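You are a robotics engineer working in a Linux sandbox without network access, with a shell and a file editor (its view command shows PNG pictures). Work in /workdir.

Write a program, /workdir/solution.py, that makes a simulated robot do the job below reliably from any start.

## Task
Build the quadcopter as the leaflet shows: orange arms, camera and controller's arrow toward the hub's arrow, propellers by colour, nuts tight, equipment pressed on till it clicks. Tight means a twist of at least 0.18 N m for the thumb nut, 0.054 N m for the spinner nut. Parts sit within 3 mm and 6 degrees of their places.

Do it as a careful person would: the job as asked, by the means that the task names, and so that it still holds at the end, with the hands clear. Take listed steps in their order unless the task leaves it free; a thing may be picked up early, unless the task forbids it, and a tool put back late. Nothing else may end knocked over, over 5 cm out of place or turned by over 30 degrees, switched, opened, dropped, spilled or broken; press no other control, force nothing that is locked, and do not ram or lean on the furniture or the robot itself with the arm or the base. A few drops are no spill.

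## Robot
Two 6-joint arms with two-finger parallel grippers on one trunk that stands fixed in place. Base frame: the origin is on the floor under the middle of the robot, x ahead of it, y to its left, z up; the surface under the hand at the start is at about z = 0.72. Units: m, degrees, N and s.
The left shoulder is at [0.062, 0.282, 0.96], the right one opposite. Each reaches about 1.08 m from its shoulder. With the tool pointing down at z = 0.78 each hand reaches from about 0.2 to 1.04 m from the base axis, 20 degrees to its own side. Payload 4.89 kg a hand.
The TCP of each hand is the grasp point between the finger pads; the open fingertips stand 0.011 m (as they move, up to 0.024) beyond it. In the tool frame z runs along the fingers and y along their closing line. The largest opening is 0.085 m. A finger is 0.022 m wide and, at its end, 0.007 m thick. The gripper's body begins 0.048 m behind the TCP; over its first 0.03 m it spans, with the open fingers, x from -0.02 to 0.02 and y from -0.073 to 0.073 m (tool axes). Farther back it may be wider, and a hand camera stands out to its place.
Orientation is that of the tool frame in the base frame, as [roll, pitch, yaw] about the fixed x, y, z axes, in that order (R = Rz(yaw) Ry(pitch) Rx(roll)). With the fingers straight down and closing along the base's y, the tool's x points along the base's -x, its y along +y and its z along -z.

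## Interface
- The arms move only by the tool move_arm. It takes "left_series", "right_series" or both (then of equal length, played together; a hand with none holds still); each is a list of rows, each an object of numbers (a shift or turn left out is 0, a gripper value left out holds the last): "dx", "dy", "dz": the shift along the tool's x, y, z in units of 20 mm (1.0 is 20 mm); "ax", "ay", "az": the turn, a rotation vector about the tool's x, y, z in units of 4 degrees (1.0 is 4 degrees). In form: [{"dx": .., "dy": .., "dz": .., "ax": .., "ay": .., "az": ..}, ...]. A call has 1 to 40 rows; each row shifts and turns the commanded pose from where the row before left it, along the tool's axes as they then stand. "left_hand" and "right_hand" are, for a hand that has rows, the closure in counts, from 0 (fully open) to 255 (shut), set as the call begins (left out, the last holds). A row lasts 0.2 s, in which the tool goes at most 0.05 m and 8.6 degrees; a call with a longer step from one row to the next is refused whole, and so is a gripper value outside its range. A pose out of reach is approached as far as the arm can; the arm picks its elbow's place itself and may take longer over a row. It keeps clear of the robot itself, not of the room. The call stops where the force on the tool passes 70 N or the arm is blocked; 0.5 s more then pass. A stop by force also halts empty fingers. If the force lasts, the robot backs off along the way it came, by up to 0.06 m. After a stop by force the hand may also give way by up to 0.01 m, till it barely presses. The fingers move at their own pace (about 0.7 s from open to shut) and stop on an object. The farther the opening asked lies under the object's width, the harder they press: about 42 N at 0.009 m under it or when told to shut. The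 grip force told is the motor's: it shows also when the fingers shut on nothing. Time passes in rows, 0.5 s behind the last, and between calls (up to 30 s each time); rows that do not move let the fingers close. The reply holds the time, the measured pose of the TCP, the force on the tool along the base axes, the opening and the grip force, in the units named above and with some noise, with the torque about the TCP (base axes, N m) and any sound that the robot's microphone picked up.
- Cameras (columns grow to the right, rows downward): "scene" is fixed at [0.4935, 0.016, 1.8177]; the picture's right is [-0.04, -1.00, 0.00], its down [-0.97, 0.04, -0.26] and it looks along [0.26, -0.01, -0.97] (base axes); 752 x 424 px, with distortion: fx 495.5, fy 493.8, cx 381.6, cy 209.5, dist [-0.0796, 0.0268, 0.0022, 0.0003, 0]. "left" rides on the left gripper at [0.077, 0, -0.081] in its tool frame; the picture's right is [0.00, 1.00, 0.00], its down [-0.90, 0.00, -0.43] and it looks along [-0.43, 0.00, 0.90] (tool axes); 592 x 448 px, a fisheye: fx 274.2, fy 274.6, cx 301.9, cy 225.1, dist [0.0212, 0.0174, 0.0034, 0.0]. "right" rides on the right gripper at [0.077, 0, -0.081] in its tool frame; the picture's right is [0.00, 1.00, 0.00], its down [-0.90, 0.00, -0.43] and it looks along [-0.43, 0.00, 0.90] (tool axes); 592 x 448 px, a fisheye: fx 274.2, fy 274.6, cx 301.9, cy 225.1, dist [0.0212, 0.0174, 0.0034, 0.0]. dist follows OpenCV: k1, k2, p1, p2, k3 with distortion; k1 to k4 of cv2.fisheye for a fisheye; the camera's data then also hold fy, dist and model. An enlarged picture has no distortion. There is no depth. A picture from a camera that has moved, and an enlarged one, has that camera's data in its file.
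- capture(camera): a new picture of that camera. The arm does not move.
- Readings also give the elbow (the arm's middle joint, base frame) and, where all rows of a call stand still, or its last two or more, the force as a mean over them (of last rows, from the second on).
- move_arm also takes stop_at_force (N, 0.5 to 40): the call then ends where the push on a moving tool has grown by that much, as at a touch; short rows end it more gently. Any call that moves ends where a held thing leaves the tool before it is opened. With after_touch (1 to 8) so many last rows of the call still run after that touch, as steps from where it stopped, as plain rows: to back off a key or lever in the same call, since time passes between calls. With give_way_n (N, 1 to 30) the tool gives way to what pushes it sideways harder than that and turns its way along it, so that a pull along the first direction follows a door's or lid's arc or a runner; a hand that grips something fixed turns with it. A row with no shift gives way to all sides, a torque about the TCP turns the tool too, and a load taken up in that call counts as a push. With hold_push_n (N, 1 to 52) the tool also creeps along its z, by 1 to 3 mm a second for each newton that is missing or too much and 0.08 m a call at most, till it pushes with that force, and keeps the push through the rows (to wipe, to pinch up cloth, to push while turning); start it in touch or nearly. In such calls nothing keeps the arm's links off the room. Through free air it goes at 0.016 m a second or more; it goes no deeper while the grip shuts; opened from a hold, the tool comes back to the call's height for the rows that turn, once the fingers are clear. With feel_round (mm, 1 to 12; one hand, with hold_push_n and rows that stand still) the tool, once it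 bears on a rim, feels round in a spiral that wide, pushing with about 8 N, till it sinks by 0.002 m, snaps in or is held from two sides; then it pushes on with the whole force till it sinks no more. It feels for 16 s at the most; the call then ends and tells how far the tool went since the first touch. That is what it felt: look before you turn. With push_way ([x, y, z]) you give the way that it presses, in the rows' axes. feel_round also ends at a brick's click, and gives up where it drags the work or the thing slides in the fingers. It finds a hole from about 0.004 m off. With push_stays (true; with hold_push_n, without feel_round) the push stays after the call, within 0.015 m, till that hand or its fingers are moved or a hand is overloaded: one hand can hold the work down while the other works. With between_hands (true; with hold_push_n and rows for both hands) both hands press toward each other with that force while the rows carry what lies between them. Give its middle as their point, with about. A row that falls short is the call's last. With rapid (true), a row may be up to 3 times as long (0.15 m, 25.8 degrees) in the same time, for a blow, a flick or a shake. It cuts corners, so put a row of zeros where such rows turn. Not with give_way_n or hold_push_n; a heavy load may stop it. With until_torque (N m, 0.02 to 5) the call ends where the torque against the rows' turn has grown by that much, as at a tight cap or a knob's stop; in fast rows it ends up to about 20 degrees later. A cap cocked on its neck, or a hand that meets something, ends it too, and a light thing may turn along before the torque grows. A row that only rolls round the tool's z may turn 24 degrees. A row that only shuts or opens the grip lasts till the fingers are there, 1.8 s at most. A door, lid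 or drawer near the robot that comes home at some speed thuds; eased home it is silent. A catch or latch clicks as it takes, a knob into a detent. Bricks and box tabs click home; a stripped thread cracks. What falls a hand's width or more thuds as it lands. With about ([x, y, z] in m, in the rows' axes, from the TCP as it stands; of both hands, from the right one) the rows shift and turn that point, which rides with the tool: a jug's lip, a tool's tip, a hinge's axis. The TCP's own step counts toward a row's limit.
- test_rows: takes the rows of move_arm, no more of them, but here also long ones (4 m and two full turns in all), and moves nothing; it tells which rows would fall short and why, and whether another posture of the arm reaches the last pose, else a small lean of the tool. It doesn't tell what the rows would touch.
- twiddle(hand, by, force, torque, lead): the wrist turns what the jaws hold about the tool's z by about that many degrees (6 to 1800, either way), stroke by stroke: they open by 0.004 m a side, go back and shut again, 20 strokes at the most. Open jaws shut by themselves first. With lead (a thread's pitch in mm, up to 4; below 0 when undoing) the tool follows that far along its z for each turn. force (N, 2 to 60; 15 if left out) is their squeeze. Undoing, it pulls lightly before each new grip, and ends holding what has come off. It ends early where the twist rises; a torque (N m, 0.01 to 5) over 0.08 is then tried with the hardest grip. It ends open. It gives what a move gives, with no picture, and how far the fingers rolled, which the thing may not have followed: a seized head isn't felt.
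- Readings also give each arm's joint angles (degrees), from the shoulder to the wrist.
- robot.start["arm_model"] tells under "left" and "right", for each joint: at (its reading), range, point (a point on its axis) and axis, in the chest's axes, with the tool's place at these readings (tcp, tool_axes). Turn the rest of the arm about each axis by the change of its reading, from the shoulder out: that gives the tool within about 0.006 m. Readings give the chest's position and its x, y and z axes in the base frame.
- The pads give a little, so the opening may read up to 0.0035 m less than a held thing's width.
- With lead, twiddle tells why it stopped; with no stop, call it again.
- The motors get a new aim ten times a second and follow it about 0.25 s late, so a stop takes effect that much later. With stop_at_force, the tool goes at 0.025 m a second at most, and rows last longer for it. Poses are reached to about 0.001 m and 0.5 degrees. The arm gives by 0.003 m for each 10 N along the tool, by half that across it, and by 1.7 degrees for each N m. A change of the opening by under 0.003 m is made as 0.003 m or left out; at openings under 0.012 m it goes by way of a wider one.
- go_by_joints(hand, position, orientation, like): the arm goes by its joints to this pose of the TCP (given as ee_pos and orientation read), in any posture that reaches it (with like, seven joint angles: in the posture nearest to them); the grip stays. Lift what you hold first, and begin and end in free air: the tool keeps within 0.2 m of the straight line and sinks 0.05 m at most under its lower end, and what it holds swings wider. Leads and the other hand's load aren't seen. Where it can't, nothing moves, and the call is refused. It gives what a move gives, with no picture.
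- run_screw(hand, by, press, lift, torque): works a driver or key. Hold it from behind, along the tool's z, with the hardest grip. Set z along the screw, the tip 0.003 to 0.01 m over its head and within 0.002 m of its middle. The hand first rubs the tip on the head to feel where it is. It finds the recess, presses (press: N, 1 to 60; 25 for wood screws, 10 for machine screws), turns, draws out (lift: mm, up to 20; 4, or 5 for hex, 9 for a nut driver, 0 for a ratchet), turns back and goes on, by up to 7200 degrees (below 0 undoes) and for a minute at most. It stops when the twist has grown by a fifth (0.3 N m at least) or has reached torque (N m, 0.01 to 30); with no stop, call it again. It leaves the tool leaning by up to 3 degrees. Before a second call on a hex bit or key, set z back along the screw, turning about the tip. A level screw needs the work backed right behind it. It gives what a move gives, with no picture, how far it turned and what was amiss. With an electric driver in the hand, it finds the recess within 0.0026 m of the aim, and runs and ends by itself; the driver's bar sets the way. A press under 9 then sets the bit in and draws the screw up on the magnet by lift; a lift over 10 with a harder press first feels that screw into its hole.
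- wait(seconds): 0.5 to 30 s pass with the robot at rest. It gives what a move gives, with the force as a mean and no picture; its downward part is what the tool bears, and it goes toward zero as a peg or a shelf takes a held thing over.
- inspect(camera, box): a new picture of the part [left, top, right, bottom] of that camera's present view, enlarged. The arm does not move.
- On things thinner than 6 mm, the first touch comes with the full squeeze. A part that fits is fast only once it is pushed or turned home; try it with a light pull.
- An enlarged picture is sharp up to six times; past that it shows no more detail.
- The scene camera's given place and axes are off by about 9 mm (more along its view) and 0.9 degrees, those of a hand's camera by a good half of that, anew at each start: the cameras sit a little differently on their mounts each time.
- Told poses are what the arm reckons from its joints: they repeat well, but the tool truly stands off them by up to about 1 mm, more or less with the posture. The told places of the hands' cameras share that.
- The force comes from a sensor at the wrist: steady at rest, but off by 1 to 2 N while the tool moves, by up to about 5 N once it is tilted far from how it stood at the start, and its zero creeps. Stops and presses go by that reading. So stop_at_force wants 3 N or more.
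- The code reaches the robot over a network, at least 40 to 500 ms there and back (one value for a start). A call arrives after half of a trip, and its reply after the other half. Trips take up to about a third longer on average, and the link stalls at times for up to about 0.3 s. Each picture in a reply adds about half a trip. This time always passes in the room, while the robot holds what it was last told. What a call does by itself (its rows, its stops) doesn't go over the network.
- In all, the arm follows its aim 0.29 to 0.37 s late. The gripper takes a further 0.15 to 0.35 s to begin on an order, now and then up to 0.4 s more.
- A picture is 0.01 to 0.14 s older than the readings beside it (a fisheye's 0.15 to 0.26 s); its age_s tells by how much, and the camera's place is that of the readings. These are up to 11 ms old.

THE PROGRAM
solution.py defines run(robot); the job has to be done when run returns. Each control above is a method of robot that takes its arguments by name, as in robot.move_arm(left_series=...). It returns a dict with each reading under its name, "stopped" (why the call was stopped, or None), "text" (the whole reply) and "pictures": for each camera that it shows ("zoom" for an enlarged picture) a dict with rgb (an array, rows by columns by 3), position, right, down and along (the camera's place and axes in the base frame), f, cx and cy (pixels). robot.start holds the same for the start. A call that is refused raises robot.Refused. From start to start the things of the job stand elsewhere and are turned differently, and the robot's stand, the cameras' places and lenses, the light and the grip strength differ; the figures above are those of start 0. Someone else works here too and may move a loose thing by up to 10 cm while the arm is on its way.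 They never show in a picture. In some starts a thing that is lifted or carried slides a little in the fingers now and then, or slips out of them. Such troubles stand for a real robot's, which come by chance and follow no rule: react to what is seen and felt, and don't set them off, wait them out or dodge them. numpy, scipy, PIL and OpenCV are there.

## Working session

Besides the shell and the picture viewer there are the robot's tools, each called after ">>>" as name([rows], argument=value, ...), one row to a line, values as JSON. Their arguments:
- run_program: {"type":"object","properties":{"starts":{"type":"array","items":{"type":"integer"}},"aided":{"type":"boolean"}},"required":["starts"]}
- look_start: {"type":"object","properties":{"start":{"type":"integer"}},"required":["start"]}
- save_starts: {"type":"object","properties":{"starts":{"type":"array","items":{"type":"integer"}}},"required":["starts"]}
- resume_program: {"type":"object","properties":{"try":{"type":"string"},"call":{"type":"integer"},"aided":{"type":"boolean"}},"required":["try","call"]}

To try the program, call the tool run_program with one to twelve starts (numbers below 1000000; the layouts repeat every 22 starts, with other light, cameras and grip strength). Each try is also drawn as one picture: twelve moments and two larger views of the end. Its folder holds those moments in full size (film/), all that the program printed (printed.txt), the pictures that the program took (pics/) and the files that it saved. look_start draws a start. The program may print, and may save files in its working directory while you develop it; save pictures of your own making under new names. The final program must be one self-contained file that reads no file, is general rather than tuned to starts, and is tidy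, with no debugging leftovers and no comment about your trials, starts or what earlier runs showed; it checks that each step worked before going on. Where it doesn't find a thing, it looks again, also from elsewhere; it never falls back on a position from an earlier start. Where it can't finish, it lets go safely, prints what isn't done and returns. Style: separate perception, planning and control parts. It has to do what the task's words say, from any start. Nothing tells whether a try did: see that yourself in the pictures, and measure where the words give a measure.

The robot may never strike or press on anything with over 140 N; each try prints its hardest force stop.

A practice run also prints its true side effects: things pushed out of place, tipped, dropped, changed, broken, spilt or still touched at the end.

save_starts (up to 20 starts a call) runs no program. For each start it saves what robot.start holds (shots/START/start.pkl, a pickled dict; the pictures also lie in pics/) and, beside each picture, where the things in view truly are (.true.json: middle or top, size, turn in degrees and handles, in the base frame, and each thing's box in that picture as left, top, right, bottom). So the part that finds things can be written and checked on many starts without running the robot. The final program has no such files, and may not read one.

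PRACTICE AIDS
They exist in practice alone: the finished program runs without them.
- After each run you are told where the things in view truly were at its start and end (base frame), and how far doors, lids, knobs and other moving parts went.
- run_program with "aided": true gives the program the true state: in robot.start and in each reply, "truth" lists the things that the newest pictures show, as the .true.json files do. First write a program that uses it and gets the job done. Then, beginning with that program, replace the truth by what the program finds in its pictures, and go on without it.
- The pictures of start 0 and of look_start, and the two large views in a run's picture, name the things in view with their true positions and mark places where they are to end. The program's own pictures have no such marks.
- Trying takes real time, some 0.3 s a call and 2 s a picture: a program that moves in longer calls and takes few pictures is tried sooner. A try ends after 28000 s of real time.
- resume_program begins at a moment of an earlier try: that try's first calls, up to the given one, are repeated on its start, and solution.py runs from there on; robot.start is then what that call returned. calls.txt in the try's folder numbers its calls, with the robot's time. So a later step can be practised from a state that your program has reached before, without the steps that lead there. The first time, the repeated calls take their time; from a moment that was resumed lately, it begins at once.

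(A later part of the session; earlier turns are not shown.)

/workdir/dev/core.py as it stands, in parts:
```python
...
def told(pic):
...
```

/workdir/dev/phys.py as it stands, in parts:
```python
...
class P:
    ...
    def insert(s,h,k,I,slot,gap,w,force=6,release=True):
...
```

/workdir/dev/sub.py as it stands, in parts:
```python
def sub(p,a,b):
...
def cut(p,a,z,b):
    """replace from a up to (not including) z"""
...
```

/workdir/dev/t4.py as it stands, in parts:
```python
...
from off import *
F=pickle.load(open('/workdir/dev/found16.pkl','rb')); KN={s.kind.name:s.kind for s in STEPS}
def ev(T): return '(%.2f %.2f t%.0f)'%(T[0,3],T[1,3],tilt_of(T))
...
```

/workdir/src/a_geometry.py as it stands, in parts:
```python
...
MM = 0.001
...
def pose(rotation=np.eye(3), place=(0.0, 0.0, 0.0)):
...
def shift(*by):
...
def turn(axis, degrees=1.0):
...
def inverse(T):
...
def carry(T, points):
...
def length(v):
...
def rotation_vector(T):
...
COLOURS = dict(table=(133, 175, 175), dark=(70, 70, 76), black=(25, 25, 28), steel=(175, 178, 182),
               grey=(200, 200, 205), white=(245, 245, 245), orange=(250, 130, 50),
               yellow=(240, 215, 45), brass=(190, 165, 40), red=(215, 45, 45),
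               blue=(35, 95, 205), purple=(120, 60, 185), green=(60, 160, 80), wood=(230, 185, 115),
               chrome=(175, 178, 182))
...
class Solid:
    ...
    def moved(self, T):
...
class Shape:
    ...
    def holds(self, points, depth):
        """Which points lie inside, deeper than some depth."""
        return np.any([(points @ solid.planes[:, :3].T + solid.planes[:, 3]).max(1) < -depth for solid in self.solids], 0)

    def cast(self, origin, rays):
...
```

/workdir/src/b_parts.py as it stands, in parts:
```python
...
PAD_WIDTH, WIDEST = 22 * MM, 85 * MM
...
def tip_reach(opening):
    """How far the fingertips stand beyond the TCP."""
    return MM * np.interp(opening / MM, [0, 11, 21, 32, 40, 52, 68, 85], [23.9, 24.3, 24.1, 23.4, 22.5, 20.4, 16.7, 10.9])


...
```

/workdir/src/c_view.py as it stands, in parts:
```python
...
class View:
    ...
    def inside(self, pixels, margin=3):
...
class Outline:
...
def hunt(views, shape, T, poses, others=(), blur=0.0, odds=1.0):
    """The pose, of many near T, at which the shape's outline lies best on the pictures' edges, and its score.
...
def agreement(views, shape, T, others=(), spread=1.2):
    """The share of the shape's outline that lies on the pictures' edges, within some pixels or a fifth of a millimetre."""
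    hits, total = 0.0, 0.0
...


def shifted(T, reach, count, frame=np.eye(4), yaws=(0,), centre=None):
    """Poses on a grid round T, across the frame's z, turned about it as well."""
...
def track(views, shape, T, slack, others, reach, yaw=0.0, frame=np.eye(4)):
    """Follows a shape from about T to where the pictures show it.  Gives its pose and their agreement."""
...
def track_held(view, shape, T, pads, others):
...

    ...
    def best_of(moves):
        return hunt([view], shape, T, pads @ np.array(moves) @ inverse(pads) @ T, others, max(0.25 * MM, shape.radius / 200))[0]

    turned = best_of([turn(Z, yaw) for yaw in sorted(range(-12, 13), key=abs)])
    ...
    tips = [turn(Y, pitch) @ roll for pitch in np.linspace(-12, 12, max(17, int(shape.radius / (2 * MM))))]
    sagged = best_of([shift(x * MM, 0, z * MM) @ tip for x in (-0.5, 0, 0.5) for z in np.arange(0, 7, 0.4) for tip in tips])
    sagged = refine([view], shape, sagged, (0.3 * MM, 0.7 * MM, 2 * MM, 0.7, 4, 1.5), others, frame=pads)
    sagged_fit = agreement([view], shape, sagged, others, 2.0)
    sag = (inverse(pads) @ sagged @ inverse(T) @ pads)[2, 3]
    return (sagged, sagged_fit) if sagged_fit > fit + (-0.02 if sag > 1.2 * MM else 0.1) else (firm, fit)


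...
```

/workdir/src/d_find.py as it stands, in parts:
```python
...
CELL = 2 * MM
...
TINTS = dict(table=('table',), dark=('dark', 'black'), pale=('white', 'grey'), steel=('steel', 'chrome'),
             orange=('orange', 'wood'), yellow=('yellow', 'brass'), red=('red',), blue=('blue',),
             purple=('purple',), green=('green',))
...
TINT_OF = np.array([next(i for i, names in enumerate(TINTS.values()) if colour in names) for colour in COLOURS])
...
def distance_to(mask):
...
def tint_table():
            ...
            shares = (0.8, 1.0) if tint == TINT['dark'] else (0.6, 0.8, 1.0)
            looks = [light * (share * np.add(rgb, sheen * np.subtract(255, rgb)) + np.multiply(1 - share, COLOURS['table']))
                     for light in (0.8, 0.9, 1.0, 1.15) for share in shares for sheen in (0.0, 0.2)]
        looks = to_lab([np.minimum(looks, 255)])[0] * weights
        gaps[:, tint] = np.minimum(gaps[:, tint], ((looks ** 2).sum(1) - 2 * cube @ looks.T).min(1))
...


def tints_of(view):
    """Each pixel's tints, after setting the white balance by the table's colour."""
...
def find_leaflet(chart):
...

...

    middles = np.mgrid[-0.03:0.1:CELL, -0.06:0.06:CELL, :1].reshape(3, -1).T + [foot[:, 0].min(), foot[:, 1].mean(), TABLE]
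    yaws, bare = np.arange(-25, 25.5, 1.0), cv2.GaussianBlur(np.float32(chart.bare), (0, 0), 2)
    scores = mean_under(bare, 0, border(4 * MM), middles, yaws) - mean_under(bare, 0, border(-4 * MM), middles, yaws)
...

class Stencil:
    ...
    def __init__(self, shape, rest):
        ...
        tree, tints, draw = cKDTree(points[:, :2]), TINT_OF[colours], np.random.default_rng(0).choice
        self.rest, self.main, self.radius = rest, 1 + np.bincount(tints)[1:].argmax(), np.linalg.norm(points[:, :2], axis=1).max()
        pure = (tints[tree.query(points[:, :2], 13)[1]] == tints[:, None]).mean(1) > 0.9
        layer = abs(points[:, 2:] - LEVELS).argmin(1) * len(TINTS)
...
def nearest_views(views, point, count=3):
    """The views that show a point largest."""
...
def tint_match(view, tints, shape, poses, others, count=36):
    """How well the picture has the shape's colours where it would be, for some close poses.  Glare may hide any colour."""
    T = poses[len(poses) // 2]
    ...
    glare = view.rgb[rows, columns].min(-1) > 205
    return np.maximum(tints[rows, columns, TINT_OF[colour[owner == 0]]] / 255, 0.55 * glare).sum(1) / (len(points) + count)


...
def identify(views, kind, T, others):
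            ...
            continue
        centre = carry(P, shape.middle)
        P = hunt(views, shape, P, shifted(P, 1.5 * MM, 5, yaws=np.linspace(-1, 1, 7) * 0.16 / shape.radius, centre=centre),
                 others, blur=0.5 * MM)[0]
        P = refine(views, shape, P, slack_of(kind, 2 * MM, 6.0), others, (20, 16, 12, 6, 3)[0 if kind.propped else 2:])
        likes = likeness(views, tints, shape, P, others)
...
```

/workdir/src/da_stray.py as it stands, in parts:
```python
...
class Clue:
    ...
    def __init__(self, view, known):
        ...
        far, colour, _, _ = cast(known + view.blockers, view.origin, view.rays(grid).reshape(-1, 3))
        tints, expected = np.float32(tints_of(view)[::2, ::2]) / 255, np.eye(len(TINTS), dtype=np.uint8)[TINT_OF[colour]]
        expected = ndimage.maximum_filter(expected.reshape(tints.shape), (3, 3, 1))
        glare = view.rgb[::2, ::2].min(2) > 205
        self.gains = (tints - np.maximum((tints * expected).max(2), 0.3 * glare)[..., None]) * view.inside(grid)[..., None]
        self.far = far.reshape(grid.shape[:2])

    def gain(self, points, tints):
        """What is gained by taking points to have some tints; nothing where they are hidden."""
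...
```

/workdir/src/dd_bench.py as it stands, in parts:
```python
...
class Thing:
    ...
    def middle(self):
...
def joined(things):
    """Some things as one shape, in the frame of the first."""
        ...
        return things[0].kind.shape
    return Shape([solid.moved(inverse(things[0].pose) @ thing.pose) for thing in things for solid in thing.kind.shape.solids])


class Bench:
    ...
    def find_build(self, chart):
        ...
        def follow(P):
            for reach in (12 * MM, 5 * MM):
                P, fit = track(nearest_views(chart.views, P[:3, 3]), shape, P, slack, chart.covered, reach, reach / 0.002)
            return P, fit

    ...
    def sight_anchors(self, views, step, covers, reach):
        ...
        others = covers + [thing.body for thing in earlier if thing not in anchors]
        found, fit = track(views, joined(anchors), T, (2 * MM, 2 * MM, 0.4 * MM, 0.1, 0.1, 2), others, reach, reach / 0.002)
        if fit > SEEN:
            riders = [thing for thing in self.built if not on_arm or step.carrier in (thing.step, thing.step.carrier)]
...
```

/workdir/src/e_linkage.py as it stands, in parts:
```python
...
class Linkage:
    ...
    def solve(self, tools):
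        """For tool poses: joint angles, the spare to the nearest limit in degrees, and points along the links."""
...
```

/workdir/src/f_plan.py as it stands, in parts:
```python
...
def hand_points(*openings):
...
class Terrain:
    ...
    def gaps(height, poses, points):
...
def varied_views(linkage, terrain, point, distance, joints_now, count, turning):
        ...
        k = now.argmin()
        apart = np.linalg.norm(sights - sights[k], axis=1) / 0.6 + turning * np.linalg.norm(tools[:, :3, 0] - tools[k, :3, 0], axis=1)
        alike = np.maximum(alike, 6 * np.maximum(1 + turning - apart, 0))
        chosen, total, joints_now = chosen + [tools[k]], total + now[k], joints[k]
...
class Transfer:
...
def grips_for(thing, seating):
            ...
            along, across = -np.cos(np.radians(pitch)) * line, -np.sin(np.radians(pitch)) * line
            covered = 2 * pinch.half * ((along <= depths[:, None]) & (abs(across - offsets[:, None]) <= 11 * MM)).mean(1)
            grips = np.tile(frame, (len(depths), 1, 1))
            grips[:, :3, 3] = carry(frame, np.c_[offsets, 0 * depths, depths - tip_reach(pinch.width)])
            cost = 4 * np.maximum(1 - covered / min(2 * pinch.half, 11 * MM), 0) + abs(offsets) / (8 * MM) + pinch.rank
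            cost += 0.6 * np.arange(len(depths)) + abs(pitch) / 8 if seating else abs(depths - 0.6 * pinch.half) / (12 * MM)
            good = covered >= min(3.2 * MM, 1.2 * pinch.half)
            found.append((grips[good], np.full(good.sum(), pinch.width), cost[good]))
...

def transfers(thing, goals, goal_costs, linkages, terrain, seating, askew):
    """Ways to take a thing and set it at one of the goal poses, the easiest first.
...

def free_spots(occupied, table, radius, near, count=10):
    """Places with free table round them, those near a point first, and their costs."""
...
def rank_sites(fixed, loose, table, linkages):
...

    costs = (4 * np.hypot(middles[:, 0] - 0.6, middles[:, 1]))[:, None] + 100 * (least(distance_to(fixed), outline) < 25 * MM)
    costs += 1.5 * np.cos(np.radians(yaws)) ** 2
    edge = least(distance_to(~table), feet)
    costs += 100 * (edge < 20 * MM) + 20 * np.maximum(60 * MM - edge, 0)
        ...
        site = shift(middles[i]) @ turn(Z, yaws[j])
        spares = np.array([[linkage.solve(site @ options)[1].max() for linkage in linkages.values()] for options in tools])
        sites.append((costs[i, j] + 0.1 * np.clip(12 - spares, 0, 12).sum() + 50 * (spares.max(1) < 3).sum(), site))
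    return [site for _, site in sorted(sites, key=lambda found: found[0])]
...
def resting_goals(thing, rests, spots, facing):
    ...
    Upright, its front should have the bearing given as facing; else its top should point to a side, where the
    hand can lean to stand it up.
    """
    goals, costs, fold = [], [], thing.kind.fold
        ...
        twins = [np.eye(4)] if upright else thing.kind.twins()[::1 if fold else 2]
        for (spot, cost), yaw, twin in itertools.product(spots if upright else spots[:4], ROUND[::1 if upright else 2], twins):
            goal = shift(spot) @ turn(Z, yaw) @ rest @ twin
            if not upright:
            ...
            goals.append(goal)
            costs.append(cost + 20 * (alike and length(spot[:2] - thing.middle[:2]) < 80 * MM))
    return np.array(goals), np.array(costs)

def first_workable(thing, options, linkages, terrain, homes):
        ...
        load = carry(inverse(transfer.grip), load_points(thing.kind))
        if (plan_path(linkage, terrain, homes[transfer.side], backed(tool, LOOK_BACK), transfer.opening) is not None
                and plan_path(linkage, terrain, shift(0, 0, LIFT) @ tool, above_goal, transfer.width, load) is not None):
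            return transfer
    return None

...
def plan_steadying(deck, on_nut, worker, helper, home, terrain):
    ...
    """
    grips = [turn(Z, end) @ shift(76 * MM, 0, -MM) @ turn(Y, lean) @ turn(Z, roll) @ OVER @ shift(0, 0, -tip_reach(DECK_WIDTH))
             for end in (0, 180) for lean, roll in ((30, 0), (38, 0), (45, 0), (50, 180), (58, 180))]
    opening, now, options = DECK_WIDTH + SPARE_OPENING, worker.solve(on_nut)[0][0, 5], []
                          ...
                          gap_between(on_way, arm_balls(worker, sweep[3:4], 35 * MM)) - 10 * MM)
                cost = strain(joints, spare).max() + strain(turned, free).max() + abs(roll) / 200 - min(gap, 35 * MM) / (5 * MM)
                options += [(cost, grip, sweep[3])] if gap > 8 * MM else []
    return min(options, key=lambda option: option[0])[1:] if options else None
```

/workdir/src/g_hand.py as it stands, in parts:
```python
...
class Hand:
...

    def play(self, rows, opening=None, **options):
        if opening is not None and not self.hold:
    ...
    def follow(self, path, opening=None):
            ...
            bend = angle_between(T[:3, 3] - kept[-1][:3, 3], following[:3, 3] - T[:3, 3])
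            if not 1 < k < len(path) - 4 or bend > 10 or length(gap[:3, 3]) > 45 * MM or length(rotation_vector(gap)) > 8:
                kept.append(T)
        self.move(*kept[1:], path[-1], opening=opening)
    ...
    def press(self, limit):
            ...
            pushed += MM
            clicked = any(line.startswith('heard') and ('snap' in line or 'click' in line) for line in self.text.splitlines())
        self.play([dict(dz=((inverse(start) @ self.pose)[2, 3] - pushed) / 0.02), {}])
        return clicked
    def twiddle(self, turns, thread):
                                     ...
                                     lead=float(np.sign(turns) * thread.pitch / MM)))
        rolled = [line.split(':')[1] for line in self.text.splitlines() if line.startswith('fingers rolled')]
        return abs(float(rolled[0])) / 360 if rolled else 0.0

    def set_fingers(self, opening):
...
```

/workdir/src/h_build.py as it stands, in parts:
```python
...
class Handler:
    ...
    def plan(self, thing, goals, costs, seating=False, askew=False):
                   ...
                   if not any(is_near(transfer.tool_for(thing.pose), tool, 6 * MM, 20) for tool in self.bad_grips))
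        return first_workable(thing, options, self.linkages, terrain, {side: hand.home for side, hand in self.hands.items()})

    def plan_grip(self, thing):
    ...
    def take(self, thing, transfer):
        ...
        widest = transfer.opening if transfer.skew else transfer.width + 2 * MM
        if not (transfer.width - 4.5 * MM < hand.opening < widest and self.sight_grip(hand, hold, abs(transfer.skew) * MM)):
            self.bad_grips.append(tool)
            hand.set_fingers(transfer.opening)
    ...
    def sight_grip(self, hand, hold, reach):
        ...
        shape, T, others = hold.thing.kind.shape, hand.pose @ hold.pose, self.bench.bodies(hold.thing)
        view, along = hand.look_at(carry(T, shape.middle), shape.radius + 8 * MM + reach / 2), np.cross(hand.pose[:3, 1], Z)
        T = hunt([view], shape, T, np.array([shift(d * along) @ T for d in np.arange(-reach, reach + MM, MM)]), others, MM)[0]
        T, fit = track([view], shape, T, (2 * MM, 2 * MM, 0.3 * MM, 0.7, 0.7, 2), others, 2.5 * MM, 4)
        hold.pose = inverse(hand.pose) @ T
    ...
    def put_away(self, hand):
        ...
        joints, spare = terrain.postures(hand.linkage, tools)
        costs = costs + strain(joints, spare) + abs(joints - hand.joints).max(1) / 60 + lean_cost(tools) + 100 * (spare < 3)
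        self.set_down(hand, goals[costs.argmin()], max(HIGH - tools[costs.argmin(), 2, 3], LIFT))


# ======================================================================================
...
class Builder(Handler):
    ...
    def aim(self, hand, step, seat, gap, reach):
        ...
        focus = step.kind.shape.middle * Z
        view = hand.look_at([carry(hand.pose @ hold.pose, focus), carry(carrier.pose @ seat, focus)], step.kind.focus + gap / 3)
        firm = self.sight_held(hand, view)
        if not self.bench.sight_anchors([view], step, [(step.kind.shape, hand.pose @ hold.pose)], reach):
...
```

```bash
cd /workdir/dev && cat > /tmp/tidy1.py <<'EOF'
import sys; sys.path.insert(0,'/workdir/dev')
from sub import sub, cut
sub('src/a_geometry.py',"""        return np.any([(points @ solid.planes[:, :3].T + solid.planes[:, 3]).max(1) < -depth for solid in self.solids], 0)
""","""        outside = [(points @ solid.planes[:, :3].T + solid.planes[:, 3]).max(1) for solid in self.solids]
        return np.min(outside, 0) < -depth
""")
sub('src/b_parts.py',"""    return MM * np.interp(opening / MM, [0, 11, 21, 32, 40, 52, 68, 85], [23.9, 24.3, 24.1, 23.4, 22.5, 20.4, 16.7, 10.9])
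""","""    openings, reaches = (0, 11, 21, 32, 40, 52, 68, 85), (23.9, 24.3, 24.1, 23.4, 22.5, 20.4, 16.7, 10.9)
    return MM * np.interp(opening / MM, openings, reaches)
""")
sub('src/c_view.py','''"""The share of the shape's outline that lies on the pictures' edges, within some pixels or a fifth of a millimetre."""''',
 '''"""The share of the shape's outline that lies on the pictures' edges, within some pixels or 0.2 mm."""''')
sub('src/c_view.py',"""        return hunt([view], shape, T, pads @ np.array(moves) @ inverse(pads) @ T, others, max(0.25 * MM, shape.radius / 200))[0]
""","""        poses = pads @ np.array(moves) @ inverse(pads) @ T
        return hunt([view], shape, T, poses, others, max(0.25 * MM, shape.radius / 200))[0]
""")
sub('src/c_view.py',"""    sagged = best_of([shift(x * MM, 0, z * MM) @ tip for x in (-0.5, 0, 0.5) for z in np.arange(0, 7, 0.4) for tip in tips])
""","""    sags = [shift(x * MM, 0, z * MM) for x in (-0.5, 0, 0.5) for z in np.arange(0, 7, 0.4)]
    sagged = best_of([sag @ tip for sag in sags for tip in tips])
""")
sub('src/c_view.py',"""    sag = (inverse(pads) @ sagged @ inverse(T) @ pads)[2, 3]
    return (sagged, sagged_fit) if sagged_fit > fit + (-0.02 if sag > 1.2 * MM else 0.1) else (firm, fit)""",
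"""    sunk = (inverse(pads) @ sagged @ inverse(T) @ pads)[2, 3]
    return (sagged, sagged_fit) if sagged_fit > fit + (-0.02 if sunk > 1.2 * MM else 0.1) else (firm, fit)""")
sub('src/d_find.py',"""            looks = [light * (share * np.add(rgb, sheen * np.subtract(255, rgb)) + np.multiply(1 - share, COLOURS['table']))
                     for light in (0.8, 0.9, 1.0, 1.15) for share in shares for sheen in (0.0, 0.2)]
""","""            sheens = [np.add(rgb, sheen * np.subtract(255, rgb)) for sheen in (0.0, 0.2)]
            looks = [light * (share * sheen + np.multiply(1 - share, COLOURS['table']))
                     for light in (0.8, 0.9, 1.0, 1.15) for share in shares for sheen in sheens]
""")
sub('src/d_find.py',"""    middles = np.mgrid[-0.03:0.1:CELL, -0.06:0.06:CELL, :1].reshape(3, -1).T + [foot[:, 0].min(), foot[:, 1].mean(), TABLE]
""","""    roughly = [foot[:, 0].min(), foot[:, 1].mean(), TABLE]
    middles = np.mgrid[-0.03:0.1:CELL, -0.06:0.06:CELL, :1].reshape(3, -1).T + roughly
""")
sub('src/d_find.py',"""        self.rest, self.main, self.radius = rest, 1 + np.bincount(tints)[1:].argmax(), np.linalg.norm(points[:, :2], axis=1).max()
""","""        self.rest, self.main = rest, 1 + np.bincount(tints)[1:].argmax()
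        self.radius = np.linalg.norm(points[:, :2], axis=1).max()
""")
sub('src/d_find.py','''"""How well the picture has the shape's colours where it would be, for some close poses.  Glare may hide any colour."""''',
'''"""How well the picture has the shape's colours at each of some close poses.  Glare may hide any colour."""''')
sub('src/d_find.py',"""    return np.maximum(tints[rows, columns, TINT_OF[colour[owner == 0]]] / 255, 0.55 * glare).sum(1) / (len(points) + count)
""","""    suits = tints[rows, columns, TINT_OF[colour[owner == 0]]] / 255
    return np.maximum(suits, 0.55 * glare).sum(1) / (len(points) + count)
""")
sub('src/d_find.py',"""        centre = carry(P, shape.middle)
        P = hunt(views, shape, P, shifted(P, 1.5 * MM, 5, yaws=np.linspace(-1, 1, 7) * 0.16 / shape.radius, centre=centre),
                 others, blur=0.5 * MM)[0]
""","""        yaws = np.linspace(-1, 1, 7) * 0.16 / shape.radius
        poses = shifted(P, 1.5 * MM, 5, yaws=yaws, centre=carry(P, shape.middle))
        P = hunt(views, shape, P, poses, others, blur=0.5 * MM)[0]
""")
sub('src/da_stray.py',"""        tints, expected = np.float32(tints_of(view)[::2, ::2]) / 255, np.eye(len(TINTS), dtype=np.uint8)[TINT_OF[colour]]
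        expected = ndimage.maximum_filter(expected.reshape(tints.shape), (3, 3, 1))
        glare = view.rgb[::2, ::2].min(2) > 205
        self.gains = (tints - np.maximum((tints * expected).max(2), 0.3 * glare)[..., None]) * view.inside(grid)[..., None]
""","""        tints = np.float32(tints_of(view)[::2, ::2]) / 255
        expected = np.eye(len(TINTS), dtype=np.uint8)[TINT_OF[colour]].reshape(tints.shape)
        glare = view.rgb[::2, ::2].min(2) > 205
        explained = np.maximum((tints * ndimage.maximum_filter(expected, (3, 3, 1))).max(2), 0.3 * glare)
        self.gains = (tints - explained[..., None]) * view.inside(grid)[..., None]
""")
sub('src/dd_bench.py',"""    return Shape([solid.moved(inverse(things[0].pose) @ thing.pose) for thing in things for solid in thing.kind.shape.solids])
""","""    into_first = inverse(things[0].pose)
    return Shape([solid.moved(into_first @ thing.pose) for thing in things for solid in thing.kind.shape.solids])
""")
sub('src/dd_bench.py',"""                P, fit = track(nearest_views(chart.views, P[:3, 3]), shape, P, slack, chart.covered, reach, reach / 0.002)
""","""                views = nearest_views(chart.views, P[:3, 3])
                P, fit = track(views, shape, P, slack, chart.covered, reach, reach / (2 * MM))
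""")
sub('src/dd_bench.py',"""        found, fit = track(views, joined(anchors), T, (2 * MM, 2 * MM, 0.4 * MM, 0.1, 0.1, 2), others, reach, reach / 0.002)
""","""        slack = (2 * MM, 2 * MM, 0.4 * MM, 0.1, 0.1, 2)
        found, fit = track(views, joined(anchors), T, slack, others, reach, reach / (2 * MM))
""")
sub('src/f_plan.py',"""        apart = np.linalg.norm(sights - sights[k], axis=1) / 0.6 + turning * np.linalg.norm(tools[:, :3, 0] - tools[k, :3, 0], axis=1)
""","""        apart = (np.linalg.norm(sights - sights[k], axis=1) / 0.6
                 + turning * np.linalg.norm(tools[:, :3, 0] - tools[k, :3, 0], axis=1))
""")
sub('src/f_plan.py',"""            covered = 2 * pinch.half * ((along <= depths[:, None]) & (abs(across - offsets[:, None]) <= 11 * MM)).mean(1)
""","""            on_pads = (along <= depths[:, None]) & (abs(across - offsets[:, None]) <= PAD_WIDTH / 2)
            covered = 2 * pinch.half * on_pads.mean(1)
""")
sub('src/f_plan.py',"""            cost += 0.6 * np.arange(len(depths)) + abs(pitch) / 8 if seating else abs(depths - 0.6 * pinch.half) / (12 * MM)
""","""            if seating:
                cost += 0.6 * np.arange(len(depths)) + abs(pitch) / 8
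            else:
                cost += abs(depths - 0.6 * pinch.half) / (12 * MM)
""")
cut('src/f_plan.py','def transfers(','def free_spots(','''def best_goal(kind, linkage, terrain, grip, width, goals, goal_costs):
    """The goal at which a part in a grip is easiest to let go, and the cost; None if there is none.

    Where the pads would touch the table, a long part may be let go just above it.
    """
    tools = goals @ grip
    raised = np.maximum(0.2 * MM - table_room(tools, width), 0)
    tools[:, 2, 3] += raised
    good = np.nonzero((raised < kind.shape.radius / 16) & (tools[:, 2, 2] < -0.4))[0]
    for stage in (tools, shift(0, 0, kind.hover + LIFT) @ tools, backed(tools, LOOK_BACK)):
        good = good[terrain.postures(linkage, stage[good])[1] > 1]
    costs = (goal_costs + raised / MM + lean_cost(tools))[good] + strain(*terrain.postures(linkage, tools[good]))
    for k in np.argsort(costs)[:40]:
        if terrain.room(tools[good[k]][None], width + RELEASE_OPENING)[0] >= 0:
            return tools[good[k]] @ inverse(grip), costs[k]
    return None


def transfers(thing, goals, goal_costs, linkages, terrain, seating, askew):
    """Ways to take a thing and set it at one of the goal poses, the easiest first.

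    The terrain holds all but the thing itself.  seating: the goals are seats on the build, not on the table.
    askew: the part may be taken with the jaws not square to it.
    """
    shape, grips = thing.kind.shape, grips_for(thing, seating)

    def costed(side, skew, spare_opening):
        for k, tool, cost in zip(*picks(thing, linkages[side], terrain, grips, skew)):
            grip, width = grips[0][k], grips[1][k]
            aside, wide = span(shape, inverse(thing.pose) @ tool, width) if skew else (0, width)
            tool, opening = tool @ shift(0, aside, 0), min(wide + spare_opening, WIDEST)
            if (opening < wide + 6 * MM or not straddles(shape, grip, width, opening)
                    or terrain.room(np.array([tool, backed(tool, 30 * MM)]), opening, width).min() < 0):
                continue
            found = best_goal(thing.kind, linkages[side], terrain, grip, width, goals, goal_costs)
            if found:
                tight = terrain.gaps(terrain.wide, tool[None], hand_points(round(opening / MM))[0])[0] < 0
                yield cost + found[1] + tight, Transfer(side, grip, width, opening, skew, aside, found[0])

    ways = [(0, SPARE_OPENING), (0, 8 * MM)] + [(skew, 10 * MM) for skew in (15, -15, 28, -28, 38, -38) if askew]
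    for way in ways if grips else ():
        options = [option for side in linkages for option in itertools.islice(costed(side, *way), 25)]
        yield from (transfer for _, transfer in sorted(options, key=lambda option: option[0]))


''')
sub('src/f_plan.py',"""    costs = (4 * np.hypot(middles[:, 0] - 0.6, middles[:, 1]))[:, None] + 100 * (least(distance_to(fixed), outline) < 25 * MM)
    costs += 1.5 * np.cos(np.radians(yaws)) ** 2
""","""    costs = 4 * np.hypot(middles[:, 0] - 0.6, middles[:, 1])[:, None] + 1.5 * np.cos(np.radians(yaws)) ** 2
    costs += 100 * (least(distance_to(fixed), outline) < 25 * MM)
""")
sub('src/f_plan.py',"""        spares = np.array([[linkage.solve(site @ options)[1].max() for linkage in linkages.values()] for options in tools])
""","""        spares = np.array([[linkages[side].solve(site @ options)[1].max() for side in SIDES] for options in tools])
""")
sub('src/f_plan.py',"""        for (spot, cost), yaw, twin in itertools.product(spots if upright else spots[:4], ROUND[::1 if upright else 2], twins):
""","""        places = itertools.product(spots, ROUND) if upright else itertools.product(spots[:4], ROUND[::2])
        for ((spot, cost), yaw), twin in itertools.product(places, twins):
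""")
sub('src/f_plan.py',"""            costs.append(cost + 20 * (alike and length(spot[:2] - thing.middle[:2]) < 80 * MM))
""","""            costs.append(cost + alike * (20 if length(spot[:2] - thing.middle[:2]) < 80 * MM else 3 * (not upright)))
""")
sub('src/f_plan.py',"""    hand can lean to stand it up.
""","""    hand can lean to stand it up.  A pose much like the present one is no gain.
""")
sub('src/f_plan.py',"""        if (plan_path(linkage, terrain, homes[transfer.side], backed(tool, LOOK_BACK), transfer.opening) is not None
                and plan_path(linkage, terrain, shift(0, 0, LIFT) @ tool, above_goal, transfer.width, load) is not None):
            return transfer
""","""        ways = ((homes[transfer.side], backed(tool, LOOK_BACK), transfer.opening),
                (shift(0, 0, LIFT) @ tool, above_goal, transfer.width, load))
        if all(plan_path(linkage, terrain, *way) is not None for way in ways):
            return transfer
""")
sub('src/f_plan.py',"""    grips = [turn(Z, end) @ shift(76 * MM, 0, -MM) @ turn(Y, lean) @ turn(Z, roll) @ OVER @ shift(0, 0, -tip_reach(DECK_WIDTH))
""","""    from_tips = OVER @ shift(0, 0, -tip_reach(DECK_WIDTH))
    grips = [turn(Z, end) @ shift(76 * MM, 0, -MM) @ turn(Y, lean) @ turn(Z, roll) @ from_tips
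""")
sub('src/f_plan.py',"""                cost = strain(joints, spare).max() + strain(turned, free).max() + abs(roll) / 200 - min(gap, 35 * MM) / (5 * MM)
                options += [(cost, grip, sweep[3])] if gap > 8 * MM else []
""","""                cost = strain(joints, spare).max() + strain(turned, free).max() + abs(roll) / 200
                if gap > 8 * MM:
                    options.append((cost - min(gap, 35 * MM) / (5 * MM), grip, sweep[3]))
""")
sub('src/g_hand.py',"""            if not 1 < k < len(path) - 4 or bend > 10 or length(gap[:3, 3]) > 45 * MM or length(rotation_vector(gap)) > 8:
""","""            too_long = length(gap[:3, 3]) > 45 * MM or length(rotation_vector(gap)) > 8
            if not 1 < k < len(path) - 4 or bend > 10 or too_long:
""")
sub('src/g_hand.py',"""            clicked = any(line.startswith('heard') and ('snap' in line or 'click' in line) for line in self.text.splitlines())
""","""            clicked = any(sound in self.told('heard') for sound in ('snap', 'click'))
""")
sub('src/g_hand.py',"""        rolled = [line.split(':')[1] for line in self.text.splitlines() if line.startswith('fingers rolled')]
        return abs(float(rolled[0])) / 360 if rolled else 0.0
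""","""        return abs(float(self.told('fingers rolled') or 0)) / 360
""")
sub('src/g_hand.py',"""    def play(self, rows""",'''    def told(self, name):
        """What the last reply's text says under a name."""
        return ' '.join(line.partition(':')[2] for line in self.text.splitlines() if line.startswith(name))

    def play(self, rows''')
sub('src/h_build.py',"""        return first_workable(thing, options, self.linkages, terrain, {side: hand.home for side, hand in self.hands.items()})
""","""        homes = {side: hand.home for side, hand in self.hands.items()}
        return first_workable(thing, options, self.linkages, terrain, homes)
""")
sub('src/h_build.py',"""        if not (transfer.width - 4.5 * MM < hand.opening < widest and self.sight_grip(hand, hold, abs(transfer.skew) * MM)):
""","""        gripped = transfer.width - 4.5 * MM < hand.opening < widest
        if not (gripped and self.sight_grip(hand, hold, abs(transfer.skew) * MM)):
""")
sub('src/h_build.py',"""        view, along = hand.look_at(carry(T, shape.middle), shape.radius + 8 * MM + reach / 2), np.cross(hand.pose[:3, 1], Z)
        T = hunt([view], shape, T, np.array([shift(d * along) @ T for d in np.arange(-reach, reach + MM, MM)]), others, MM)[0]
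""","""        view = hand.look_at(carry(T, shape.middle), shape.radius + 8 * MM + reach / 2)
        pushed = [shift(by * np.cross(hand.pose[:3, 1], Z)) @ T for by in np.arange(-reach, reach + MM, MM)]
        T = hunt([view], shape, T, np.array(pushed), others, MM)[0]
""")
sub('src/h_build.py',"""        costs = costs + strain(joints, spare) + abs(joints - hand.joints).max(1) / 60 + lean_cost(tools) + 100 * (spare < 3)
        self.set_down(hand, goals[costs.argmin()], max(HIGH - tools[costs.argmin(), 2, 3], LIFT))
""","""        costs = costs + strain(joints, spare) + abs(joints - hand.joints).max(1) / 60 + lean_cost(tools)
        best = (costs + 100 * (spare < 3)).argmin()
        self.set_down(hand, goals[best], max(HIGH - tools[best, 2, 3], LIFT))
""")
sub('src/h_build.py',"""        view = hand.look_at([carry(hand.pose @ hold.pose, focus), carry(carrier.pose @ seat, focus)], step.kind.focus + gap / 3)
""","""        centres = [carry(hand.pose @ hold.pose, focus), carry(carrier.pose @ seat, focus)]
        view = hand.look_at(centres, step.kind.focus + gap / 3)
""")
EOF
python3 /tmp/tidy1.py && python3 lint.py | grep -v "unused local"; grep -h "heard\|fingers rolled" -r /workdir/runs/021_start1/log.txt | head -5; grep -rh "fingers rolled" /workdir/runs/014*/printed.txt /workdir/runs/015*/printed.txt 2>/dev/null | head -3
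```

```text
unused globals ['colour', 'run']
unused members []
foreign attrs Refused T accumulate all any append argmax argmin as_matrix as_rotvec astype at capture choice copy default_rng det equations get inspect inv items join max mean min move_arm neighbors norm outer partition permutation query ravel remove repeat reshape round simplices splitlines start startswith sum transpose uniform values x
2626 lines; over 120: 0 max 120
 294  860     move_arm ['heard: snap']
 327  925     move_arm ['heard: snap']
 377 1036     move_arm ['heard: snap']
 427 1144     move_arm ['heard: snap']
 479 1253     move_arm ['heard: snap']
   tw [ 0.215 -0.032  4.854] F [-0.2  0.1 -0.8] T [-0.02  0.    0.  ] w 0.0276  ['fingers rolled: 720.0', 'strokes: 6']
   tw [-0.085 -0.032  4.354] F [ 0.4  0.  -0.2] T [0.   0.09 0.01] w 0.0267  ['fingers rolled: 720.0', 'strokes: 6']
   tw [0.415 0.068 3.654] F [-0.1  0.5 -0.3] T [-0.08  0.01  0.01] w 0.0261 the twist at the wrist rose to the torque asked for ['fingers rolled: 681.0', 'strokes: 7']
```

```bash
cd /workdir/dev && (timeout 280 python3 t9.py > /tmp/t9.txt 2>&1 &) ; timeout 500 python3 t4.py 0 1 5 8 9 10 11 12 13 15 18 2>&1 | tail -30; cat /tmp/t9.txt
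```

```text
0 site [ 0.58 -0.14] -105 built 20 takes 36 cpu 69 sim 2250
1 site [0.59 0.06] -90 built 20 takes 32 cpu 67 sim 2105
5 site [ 0.61 -0.04] -90 built 20 takes 26 cpu 42 sim 1912
8 site [0.57 0.  ] -135 built 20 takes 28 cpu 51 sim 2001
9 site [ 0.53 -0.2 ] 120 built 20 takes 27 cpu 39 sim 1906
10 site [ 0.51 -0.02] 90 built 20 takes 27 cpu 49 sim 1921
11 site [0.59 0.  ] -90 built 20 takes 30 cpu 51 sim 2036
12 site [0.59 0.  ] -90 built 20 takes 32 cpu 58 sim 2140
13 site [ 0.55 -0.16] 75 built 20 takes 32 cpu 65 sim 2092
[0, 90, 180] [ 0.55  -0.159]
  take [ 0.55 -0.03  0.73] t90 b31 left skew 0 -> [ 0.65 -0.03  0.72] t0 b45
  take [ 0.65 -0.03  0.73] t0 b45 right skew 0 -> [ 0.48 -0.29  0.78] t0 b-85
ok
[0, 90, 180] [ 0.55  -0.159]
  take [ 0.55 -0.03  0.73] t90 b85 left skew 0 -> [ 0.65 -0.03  0.72] t0 b45
  take [ 0.65 -0.03  0.73] t0 b45 right skew 0 -> [ 0.48 -0.29  0.78] t0 b-85
ok
[0, 90, 180] [ 0.55  -0.159]
  take [ 0.55 -0.03  0.73] t90 b-72 left skew 0 -> [ 0.64 -0.04  0.73] t90 b60
  take [ 0.65 -0.03  0.73] t90 b60 left skew 0 -> [ 0.65 -0.03  0.72] t0 b45
  take [ 0.65 -0.03  0.73] t0 b45 right skew 0 -> [ 0.48 -0.29  0.78] t0 b-85
ok
[0, 90, 180] [ 0.55  -0.159]
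  take [ 0.55 -0.03  0.73] t90 b-150 right skew 0 -> [0.6  0.05 0.73] t90 b-60
  take [0.61 0.04 0.73] t90 b-60 left skew 0 -> [0.6  0.03 0.73] t90 b60
  take [0.61 0.04 0.73] t90 b60 left skew 0 -> [0.61 0.04 0.72] t0 b144
  take [0.61 0.04 0.73] t0 b144 left skew 0 -> [ 0.44 -0.22  0.78] t0 b-85
ok
[0, 90, 180] [ 0.55  -0.159]
  take [ 0.55 -0.03  0.73] t90 b34 left skew 0 -> [ 0.65 -0.03  0.72] t0 b45
  take [ 0.65 -0.03  0.73] t0 b45 right skew 0 -> [ 0.48 -0.29  0.78] t0 b-85
ok
[0, 90, 180] [ 0.55  -0.159]
  take [ 0.55 -0.03  0.73] t90 b156 left skew 0 -> [0.6  0.03 0.73] t90 b60
  take [0.61 0.04 0.73] t90 b60 left skew 0 -> [0.61 0.04 0.72] t0 b144
  take [0.61 0.04 0.73] t0 b144 left skew 0 -> [ 0.44 -0.22  0.78] t0 b-85
ok
```

>>> run_program(starts=[3,4,14,16,17,19], aided=true)

```text
start 3: the program ran to its end; ended at 2641 s after 762 calls; force stops 0; side effects: none; picture: runs/022_start3/film.png
truly, at the start (base frame, m): quadcopter hub middle [0.785, -0.181, 0.743], turned 85.0 degrees; motor arm middle [0.663, -0.134, 0.748], turned 104.0 degrees; motor arm middle [0.655, 0.149, 0.755], turned -157.0 degrees; motor arm middle [0.679, 0.094, 0.755], turned -157.0 degrees; motor arm middle [0.632, 0.204, 0.755], turned -157.0 degrees; top deck middle [0.876, 0.24, 0.736], turned 9.0 degrees; small propeller middle [0.673, -0.335, 0.725], turned 32.0 degrees; small propeller middle [0.698, -0.458, 0.725], turned 4.0 degrees; small propeller middle [0.691, -0.42, 0.725], turned 0.0 degrees; small propeller middle [0.643, -0.552, 0.725], turned 19.0 degrees; thumb nut middle [0.826, 0.021, 0.726], turned 6.0 degrees; flight controller middle [0.878, -0.365, 0.727], turned 72.0 degrees; small battery middle [0.865, -0.302,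 0.731], turned -111.0 degrees; nose camera middle [0.953, -0.471, 0.731], turned 173.0 degrees; snap canopy middle [0.884, -0.587, 0.734], turned -61.0 degrees; compass mast middle [0.814, -0.463, 0.734], turned 49.0 degrees
truly, at the end (base frame, m): quadcopter hub middle [0.469, -0.019, 0.744], turned 179.0 degrees; motor arm middle [0.414, 0.037, 0.755], turned 135.0 degrees; motor arm middle [0.525, 0.036, 0.755], turned 44.0 degrees; motor arm middle [0.524, -0.075, 0.755], turned -46.0 degrees; motor arm middle [0.412, -0.073, 0.755], turned -137.0 degrees; top deck middle [0.469, -0.026, 0.757], turned -179.0 degrees; small propeller middle [0.558, 0.068, 0.776], turned -46.0 degrees; small propeller middle [0.382, 0.07, 0.776], turned 44.0 degrees; small propeller middle [0.378, -0.104, 0.776], turned -47.0 degrees; small propeller middle [0.555, -0.109, 0.776], turned 44.0 degrees; thumb nut middle [0.469, -0.019, 0.759], turned -39.0 degrees; flight controller middle [0.468, 0.025, 0.76], turned -179.0 degrees; small battery middle [0.47, -0.071, 0.764], turned 1.0 degrees; nose camera middle [0.468, 0.068, 0.764], turned -179.0 degrees; snap canopy middle [0.469, 0.004, 0.767], turned 1.0 degrees; compass mast middle [0.471, -0.117, 0.779], turned 153.0 degrees
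Step 2: the orange arm slipped out of the fingers.
Step 3: the left hand did not get where it should.
Step 3: the top deck slipped out of the fingers.
Step 5: the controller is not where it was seen.
Step 5: the controller is not where it was seen.
Step 7: the right hand did not get where it should.

start 4: the program ran to its end; ended at 2736 s after 1019 calls; force stops 0; side effects: quad nut fr on the floor; picture: runs/022_start4/film.png
truly, at the start (base frame, m): quadcopter hub middle [0.755, -0.08, 0.743], turned -124.0 degrees; motor arm middle [0.651, 0.059, 0.748], turned 16.0 degrees; motor arm middle [0.701, 0.295, 0.755], turned 180.0 degrees; motor arm middle [0.661, 0.197, 0.748], turned -59.0 degrees; motor arm middle [0.701, 0.355, 0.755], turned 180.0 degrees; top deck middle [0.917, 0.378, 0.738], turned -34.0 degrees; small propeller middle [0.605, -0.214, 0.725], turned -19.0 degrees; small propeller middle [0.622, -0.364, 0.725], turned 7.0 degrees; small propeller middle [0.557, -0.297, 0.725], turned 157.0 degrees; small propeller middle [0.603, -0.476, 0.725], turned -4.0 degrees; thumb nut middle [0.813, 0.033, 0.726], turned -144.0 degrees; flight controller middle [0.784, -0.325, 0.727], turned -113.0 degrees; small battery middle [0.876, -0.525, 0.731], turned 98.0 degrees; nose camera middle [0.943, -0.368, 0.731], turned 17.0 degrees; snap canopy middle [0.994, -0.468, 0.734], turned 38.0 degrees; compass mast middle [0.878, -0.039, 0.734], turned 69.0 degrees
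truly, at the end (base frame, m): quadcopter hub middle [0.509, 0.062, 0.744], turned 179.0 degrees; motor arm middle [0.454, 0.117, 0.755], turned 136.0 degrees; motor arm middle [0.566, 0.117, 0.755], turned 45.0 degrees; motor arm middle [0.564, 0.006, 0.755], turned -46.0 degrees; motor arm middle [0.453, 0.008, 0.755], turned -135.0 degrees; top deck middle [0.51, 0.056, 0.757], turned -179.0 degrees; small propeller middle [0.598, 0.149, 0.776], turned -45.0 degrees; small propeller middle [0.42, 0.149, 0.776], turned 46.0 degrees; small propeller middle [0.421, -0.024, 0.776], turned 135.0 degrees; small propeller middle [0.596, -0.026, 0.776], turned 43.0 degrees; small battery middle [0.51, 0.01, 0.764], turned -180.0 degrees; nose camera middle [0.509, 0.149, 0.764], turned -179.0 degrees; snap canopy middle [0.509, 0.086, 0.767], turned 1.0 degrees; compass mast middle [0.51, -0.035, 0.779], turned 137.0 degrees; spinner nut middle [0.42, 0.149, 0.793], turned 26.0 degrees; spinner nut middle [0.596, -0.027, 0.793], turned 35.0 degrees
Step 1: the hub slipped out of the fingers.
Step 6: the canopy slipped out of the fingers.
Step 7: the left hand did not get where it should.
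Step 9: the spinner nut slipped out of the fingers.
Step 9: no spinner nut is to be seen.
Step 9: the spinner nut is not where it was seen.
Step 9: the spinner nut is not where it was seen.
Step 9: no spinner nut is to be seen.
Step 9: the spinner nut is not where it was seen.
Step 9: the spinner nut is not where it was seen.
Step 9: the spinner nut is not where it was seen.
Step 9: the spinner nut is not where it was seen.
Step 9: the spinner nut is not where it was seen.
Step 9: no spinner nut is to be seen.
Not done: spinner nut (step 9).

start 14: the program ran to its end; ended at 2755 s after 779 calls; force stops 0; side effects: none; picture: runs/022_start14/film.png
truly, at the start (base frame, m): quadcopter hub middle [0.752, 0.081, 0.743], turned -106.0 degrees; motor arm middle [0.735, 0.238, 0.755], turned -171.0 degrees; motor arm middle [0.54, 0.303, 0.748], turned -83.0 degrees; motor arm middle [0.725, 0.297, 0.755], turned -171.0 degrees; motor arm middle [0.706, 0.415, 0.755], turned -171.0 degrees; top deck middle [0.94, 0.387, 0.734], turned -5.0 degrees; small propeller middle [0.644, -0.085, 0.725], turned 170.0 degrees; small propeller middle [0.649, -0.184, 0.725], turned 20.0 degrees; small propeller middle [0.705, -0.29, 0.725], turned 28.0 degrees; small propeller middle [0.756, -0.406, 0.725], turned 34.0 degrees; thumb nut middle [0.881, 0.092, 0.726], turned -31.0 degrees; flight controller middle [0.777, -0.134, 0.727], turned -175.0 degrees; small battery middle [1.046, -0.279, 0.731], turned -135.0 degrees; nose camera middle [0.916, -0.281, 0.731], turned 5.0 degrees; snap canopy middle [1.048, -0.38, 0.734], turned 117.0 degrees; compass mast middle [0.768, -0.044, 0.734], turned -80.0 degrees
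truly, at the end (base frame, m): quadcopter hub middle [0.523, -0.02, 0.744], turned -31.0 degrees; motor arm middle [0.446, -0.037, 0.755], turned -167.0 degrees; motor arm middle [0.541, -0.096, 0.755], turned -76.0 degrees; motor arm middle [0.504, 0.056, 0.755], turned 105.0 degrees; motor arm middle [0.598, 0.0, 0.755], turned 16.0 degrees; top deck middle [0.526, -0.014, 0.757], turned -30.0 degrees; small propeller middle [0.402, -0.048, 0.776], turned -77.0 degrees; small propeller middle [0.553, -0.14, 0.776], turned 14.0 degrees; small propeller middle [0.643, 0.013, 0.776], turned 106.0 degrees; small propeller middle [0.492, 0.101, 0.776], turned 14.0 degrees; small battery middle [0.548, 0.026, 0.764], turned 150.0 degrees; nose camera middle [0.48, -0.095, 0.764], turned -29.0 degrees; snap canopy middle [0.511, -0.04, 0.767], turned 150.0 degrees; compass mast middle [0.571, 0.065, 0.779], turned -16.0 degrees; spinner nut middle [0.552, -0.141, 0.793], turned 0.0 degrees; spinner nut middle [0.492, 0.101, 0.793], turned -57.0 degrees
Step 9: the fingers did not close on the spinner nut as they should.
Step 9: the spinner nut is not where it was seen.

start 16: the program ran to its end; ended at 2404 s after 756 calls; force stops 0; side effects: none; picture: runs/022_start16/film.png
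truly, at the start (base frame, m): quadcopter hub middle [0.823, -0.127, 0.743], turned -8.0 degrees; motor arm middle [0.701, 0.125, 0.748], turned -173.0 degrees; motor arm middle [0.603, 0.318, 0.748], turned -56.0 degrees; motor arm middle [0.751, 0.185, 0.755], turned 180.0 degrees; motor arm middle [0.751, 0.305, 0.755], turned 180.0 degrees; top deck middle [0.903, 0.273, 0.74], turned 165.0 degrees; small propeller middle [0.694, -0.249, 0.725], turned 178.0 degrees; small propeller middle [0.678, -0.426, 0.725], turned -1.0 degrees; small propeller middle [0.66, -0.351, 0.725], turned 14.0 degrees; small propeller middle [0.738, -0.536, 0.725], turned 43.0 degrees; thumb nut middle [0.831, 0.035, 0.726], turned -176.0 degrees; flight controller middle [0.903, -0.233, 0.727], turned 124.0 degrees; small battery middle [1.038, -0.334, 0.731], turned 84.0 degrees; nose camera middle [0.904, -0.301, 0.731], turned -65.0 degrees; snap canopy middle [0.972, -0.52, 0.734], turned -39.0 degrees; compass mast middle [0.753, 0.028, 0.734], turned 46.0 degrees
truly, at the end (base frame, m): quadcopter hub middle [0.545, -0.039, 0.744], turned 0.0 degrees; motor arm middle [0.6, -0.094, 0.755], turned -45.0 degrees; motor arm middle [0.49, -0.094, 0.755], turned -135.0 degrees; motor arm middle [0.49, 0.017, 0.755], turned 135.0 degrees; motor arm middle [0.601, 0.016, 0.755], turned 45.0 degrees; top deck middle [0.545, -0.032, 0.757], turned 2.0 degrees; small propeller middle [0.458, -0.127, 0.776], turned 135.0 degrees; small propeller middle [0.633, -0.127, 0.776], turned 44.0 degrees; small propeller middle [0.634, 0.049, 0.776], turned -45.0 degrees; small propeller middle [0.458, 0.049, 0.776], turned 45.0 degrees; small battery middle [0.543, 0.013, 0.764], turned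 -178.0 degrees; nose camera middle [0.548, -0.126, 0.764], turned 2.0 degrees; snap canopy middle [0.546, -0.063, 0.767], turned 1.0 degrees; compass mast middle [0.542, 0.059, 0.779], turned 168.0 degrees; spinner nut middle [0.633, -0.127, 0.793], turned -69.0 degrees; spinner nut middle [0.457, 0.049, 0.793], turned -25.0 degrees
Step 9: the spinner nut slipped out of the fingers.

start 17: the program ran to its end; ended at 2809 s after 810 calls; force stops 0; side effects: none; picture: runs/022_start17/film.png
truly, at the start (base frame, m): quadcopter hub middle [0.778, -0.053, 0.743], turned -87.0 degrees; motor arm middle [0.673, 0.084, 0.755], turned 157.0 degrees; motor arm middle [0.72, 0.195, 0.755], turned 157.0 degrees; motor arm middle [0.696, 0.139, 0.755], turned 157.0 degrees; motor arm middle [0.661, 0.337, 0.748], turned 112.0 degrees; top deck middle [1.043, 0.237, 0.736], turned 91.0 degrees; small propeller middle [0.699, -0.222, 0.725], turned -36.0 degrees; small propeller middle [0.833, -0.433, 0.725], turned 4.0 degrees; small propeller middle [0.772, -0.329, 0.725], turned -2.0 degrees; small propeller middle [0.743, -0.518, 0.725], turned 18.0 degrees; thumb nut middle [0.916, -0.031, 0.726], turned -12.0 degrees; flight controller middle [0.927, -0.146, 0.727], turned -114.0 degrees; small battery middle [0.641, -0.437, 0.731], turned 19.0 degrees; nose camera middle [0.919, -0.303, 0.731], turned -37.0 degrees; snap canopy middle [0.889, -0.561, 0.734], turned 78.0 degrees; compass mast middle [0.859, 0.044, 0.734], turned -160.0 degrees
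truly, at the end (base frame, m): quadcopter hub middle [0.522, -0.061, 0.744], turned -11.0 degrees; motor arm middle [0.566, -0.126, 0.755], turned -56.0 degrees; motor arm middle [0.456, -0.103, 0.755], turned -149.0 degrees; motor arm middle [0.48, 0.005, 0.755], turned 121.0 degrees; motor arm middle [0.587, -0.017, 0.755], turned 34.0 degrees; top deck middle [0.523, -0.055, 0.757], turned -9.0 degrees; small propeller middle [0.416, -0.127, 0.776], turned -59.0 degrees; small propeller middle [0.592, -0.164, 0.776], turned 34.0 degrees; small propeller middle [0.625, 0.009, 0.776], turned -56.0 degrees; small propeller middle [0.456, 0.044, 0.776], turned 31.0 degrees; small battery middle [0.531, -0.01, 0.764], turned 171.0 degrees; nose camera middle [0.508, -0.147, 0.764], turned -9.0 degrees; snap canopy middle [0.518, -0.085, 0.767], turned 171.0 degrees; compass mast middle [0.538, 0.035, 0.779], turned -77.0 degrees; spinner nut middle [0.592, -0.165, 0.793], turned -68.0 degrees; spinner nut middle [0.457, 0.045, 0.793], turned -76.0 degrees
Step 9: the spinner nut slipped out of the fingers.

start 19: the program ran to its end; ended at 2856 s after 886 calls; force stops 0; side effects: none; picture: runs/022_start19/film.png
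truly, at the start (base frame, m): quadcopter hub middle [0.681, 0.128, 0.743], turned 31.0 degrees; motor arm middle [0.709, 0.257, 0.755], turned -179.0 degrees; motor arm middle [0.545, 0.352, 0.748], turned 172.0 degrees; motor arm middle [0.707, 0.317, 0.755], turned -179.0 degrees; motor arm middle [0.601, 0.498, 0.748], turned 10.0 degrees; top deck middle [1.008, 0.383, 0.735], turned 83.0 degrees; small propeller middle [0.67, -0.063, 0.725], turned -130.0 degrees; small propeller middle [0.588, -0.242, 0.725], turned -89.0 degrees; small propeller middle [0.695, -0.216, 0.725], turned 12.0 degrees; small propeller middle [0.666, -0.374, 0.725], turned 87.0 degrees; thumb nut middle [0.847, 0.211, 0.726], turned 34.0 degrees; flight controller middle [0.85, -0.05, 0.727], turned -82.0 degrees; small battery middle [1.015, -0.233, 0.731], turned 56.0 degrees; nose camera middle [0.81, -0.156, 0.731], turned -76.0 degrees; snap canopy middle [0.962, -0.355, 0.734], turned -90.0 degrees; compass mast middle [0.792, 0.083, 0.734], turned 180.0 degrees
truly, at the end (base frame, m): quadcopter hub middle [0.51, 0.018, 0.744], turned 179.0 degrees; motor arm middle [0.456, 0.075, 0.755], turned 134.0 degrees; motor arm middle [0.566, 0.073, 0.755], turned 45.0 degrees; motor arm middle [0.565, -0.038, 0.755], turned -45.0 degrees; motor arm middle [0.453, -0.035, 0.755], turned -137.0 degrees; top deck middle [0.511, 0.012, 0.757], turned -180.0 degrees; small propeller middle [0.599, 0.106, 0.776], turned 135.0 degrees; small propeller middle [0.425, 0.108, 0.776], turned 44.0 degrees; small propeller middle [0.42, -0.066, 0.776], turned -47.0 degrees; small propeller middle [0.598, -0.07, 0.776], turned -139.0 degrees; small battery middle [0.511, -0.034, 0.764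], turned 0.0 degrees; nose camera middle [0.51, 0.105, 0.764], turned -179.0 degrees; snap canopy middle [0.51, 0.042, 0.767], turned 1.0 degrees; compass mast middle [0.512, -0.079, 0.779], turned 123.0 degrees; spinner nut middle [0.425, 0.109, 0.793], turned 39.0 degrees; spinner nut middle [0.599, 0.106, 0.793], turned -109.0 degrees
Step 1: the left camera does not show the hub as it should.
Step 2: the black arm slipped out of the fingers.
Step 7: the mast slipped out of the fingers.
Step 9: the spinner nut slipped out of the fingers.
```

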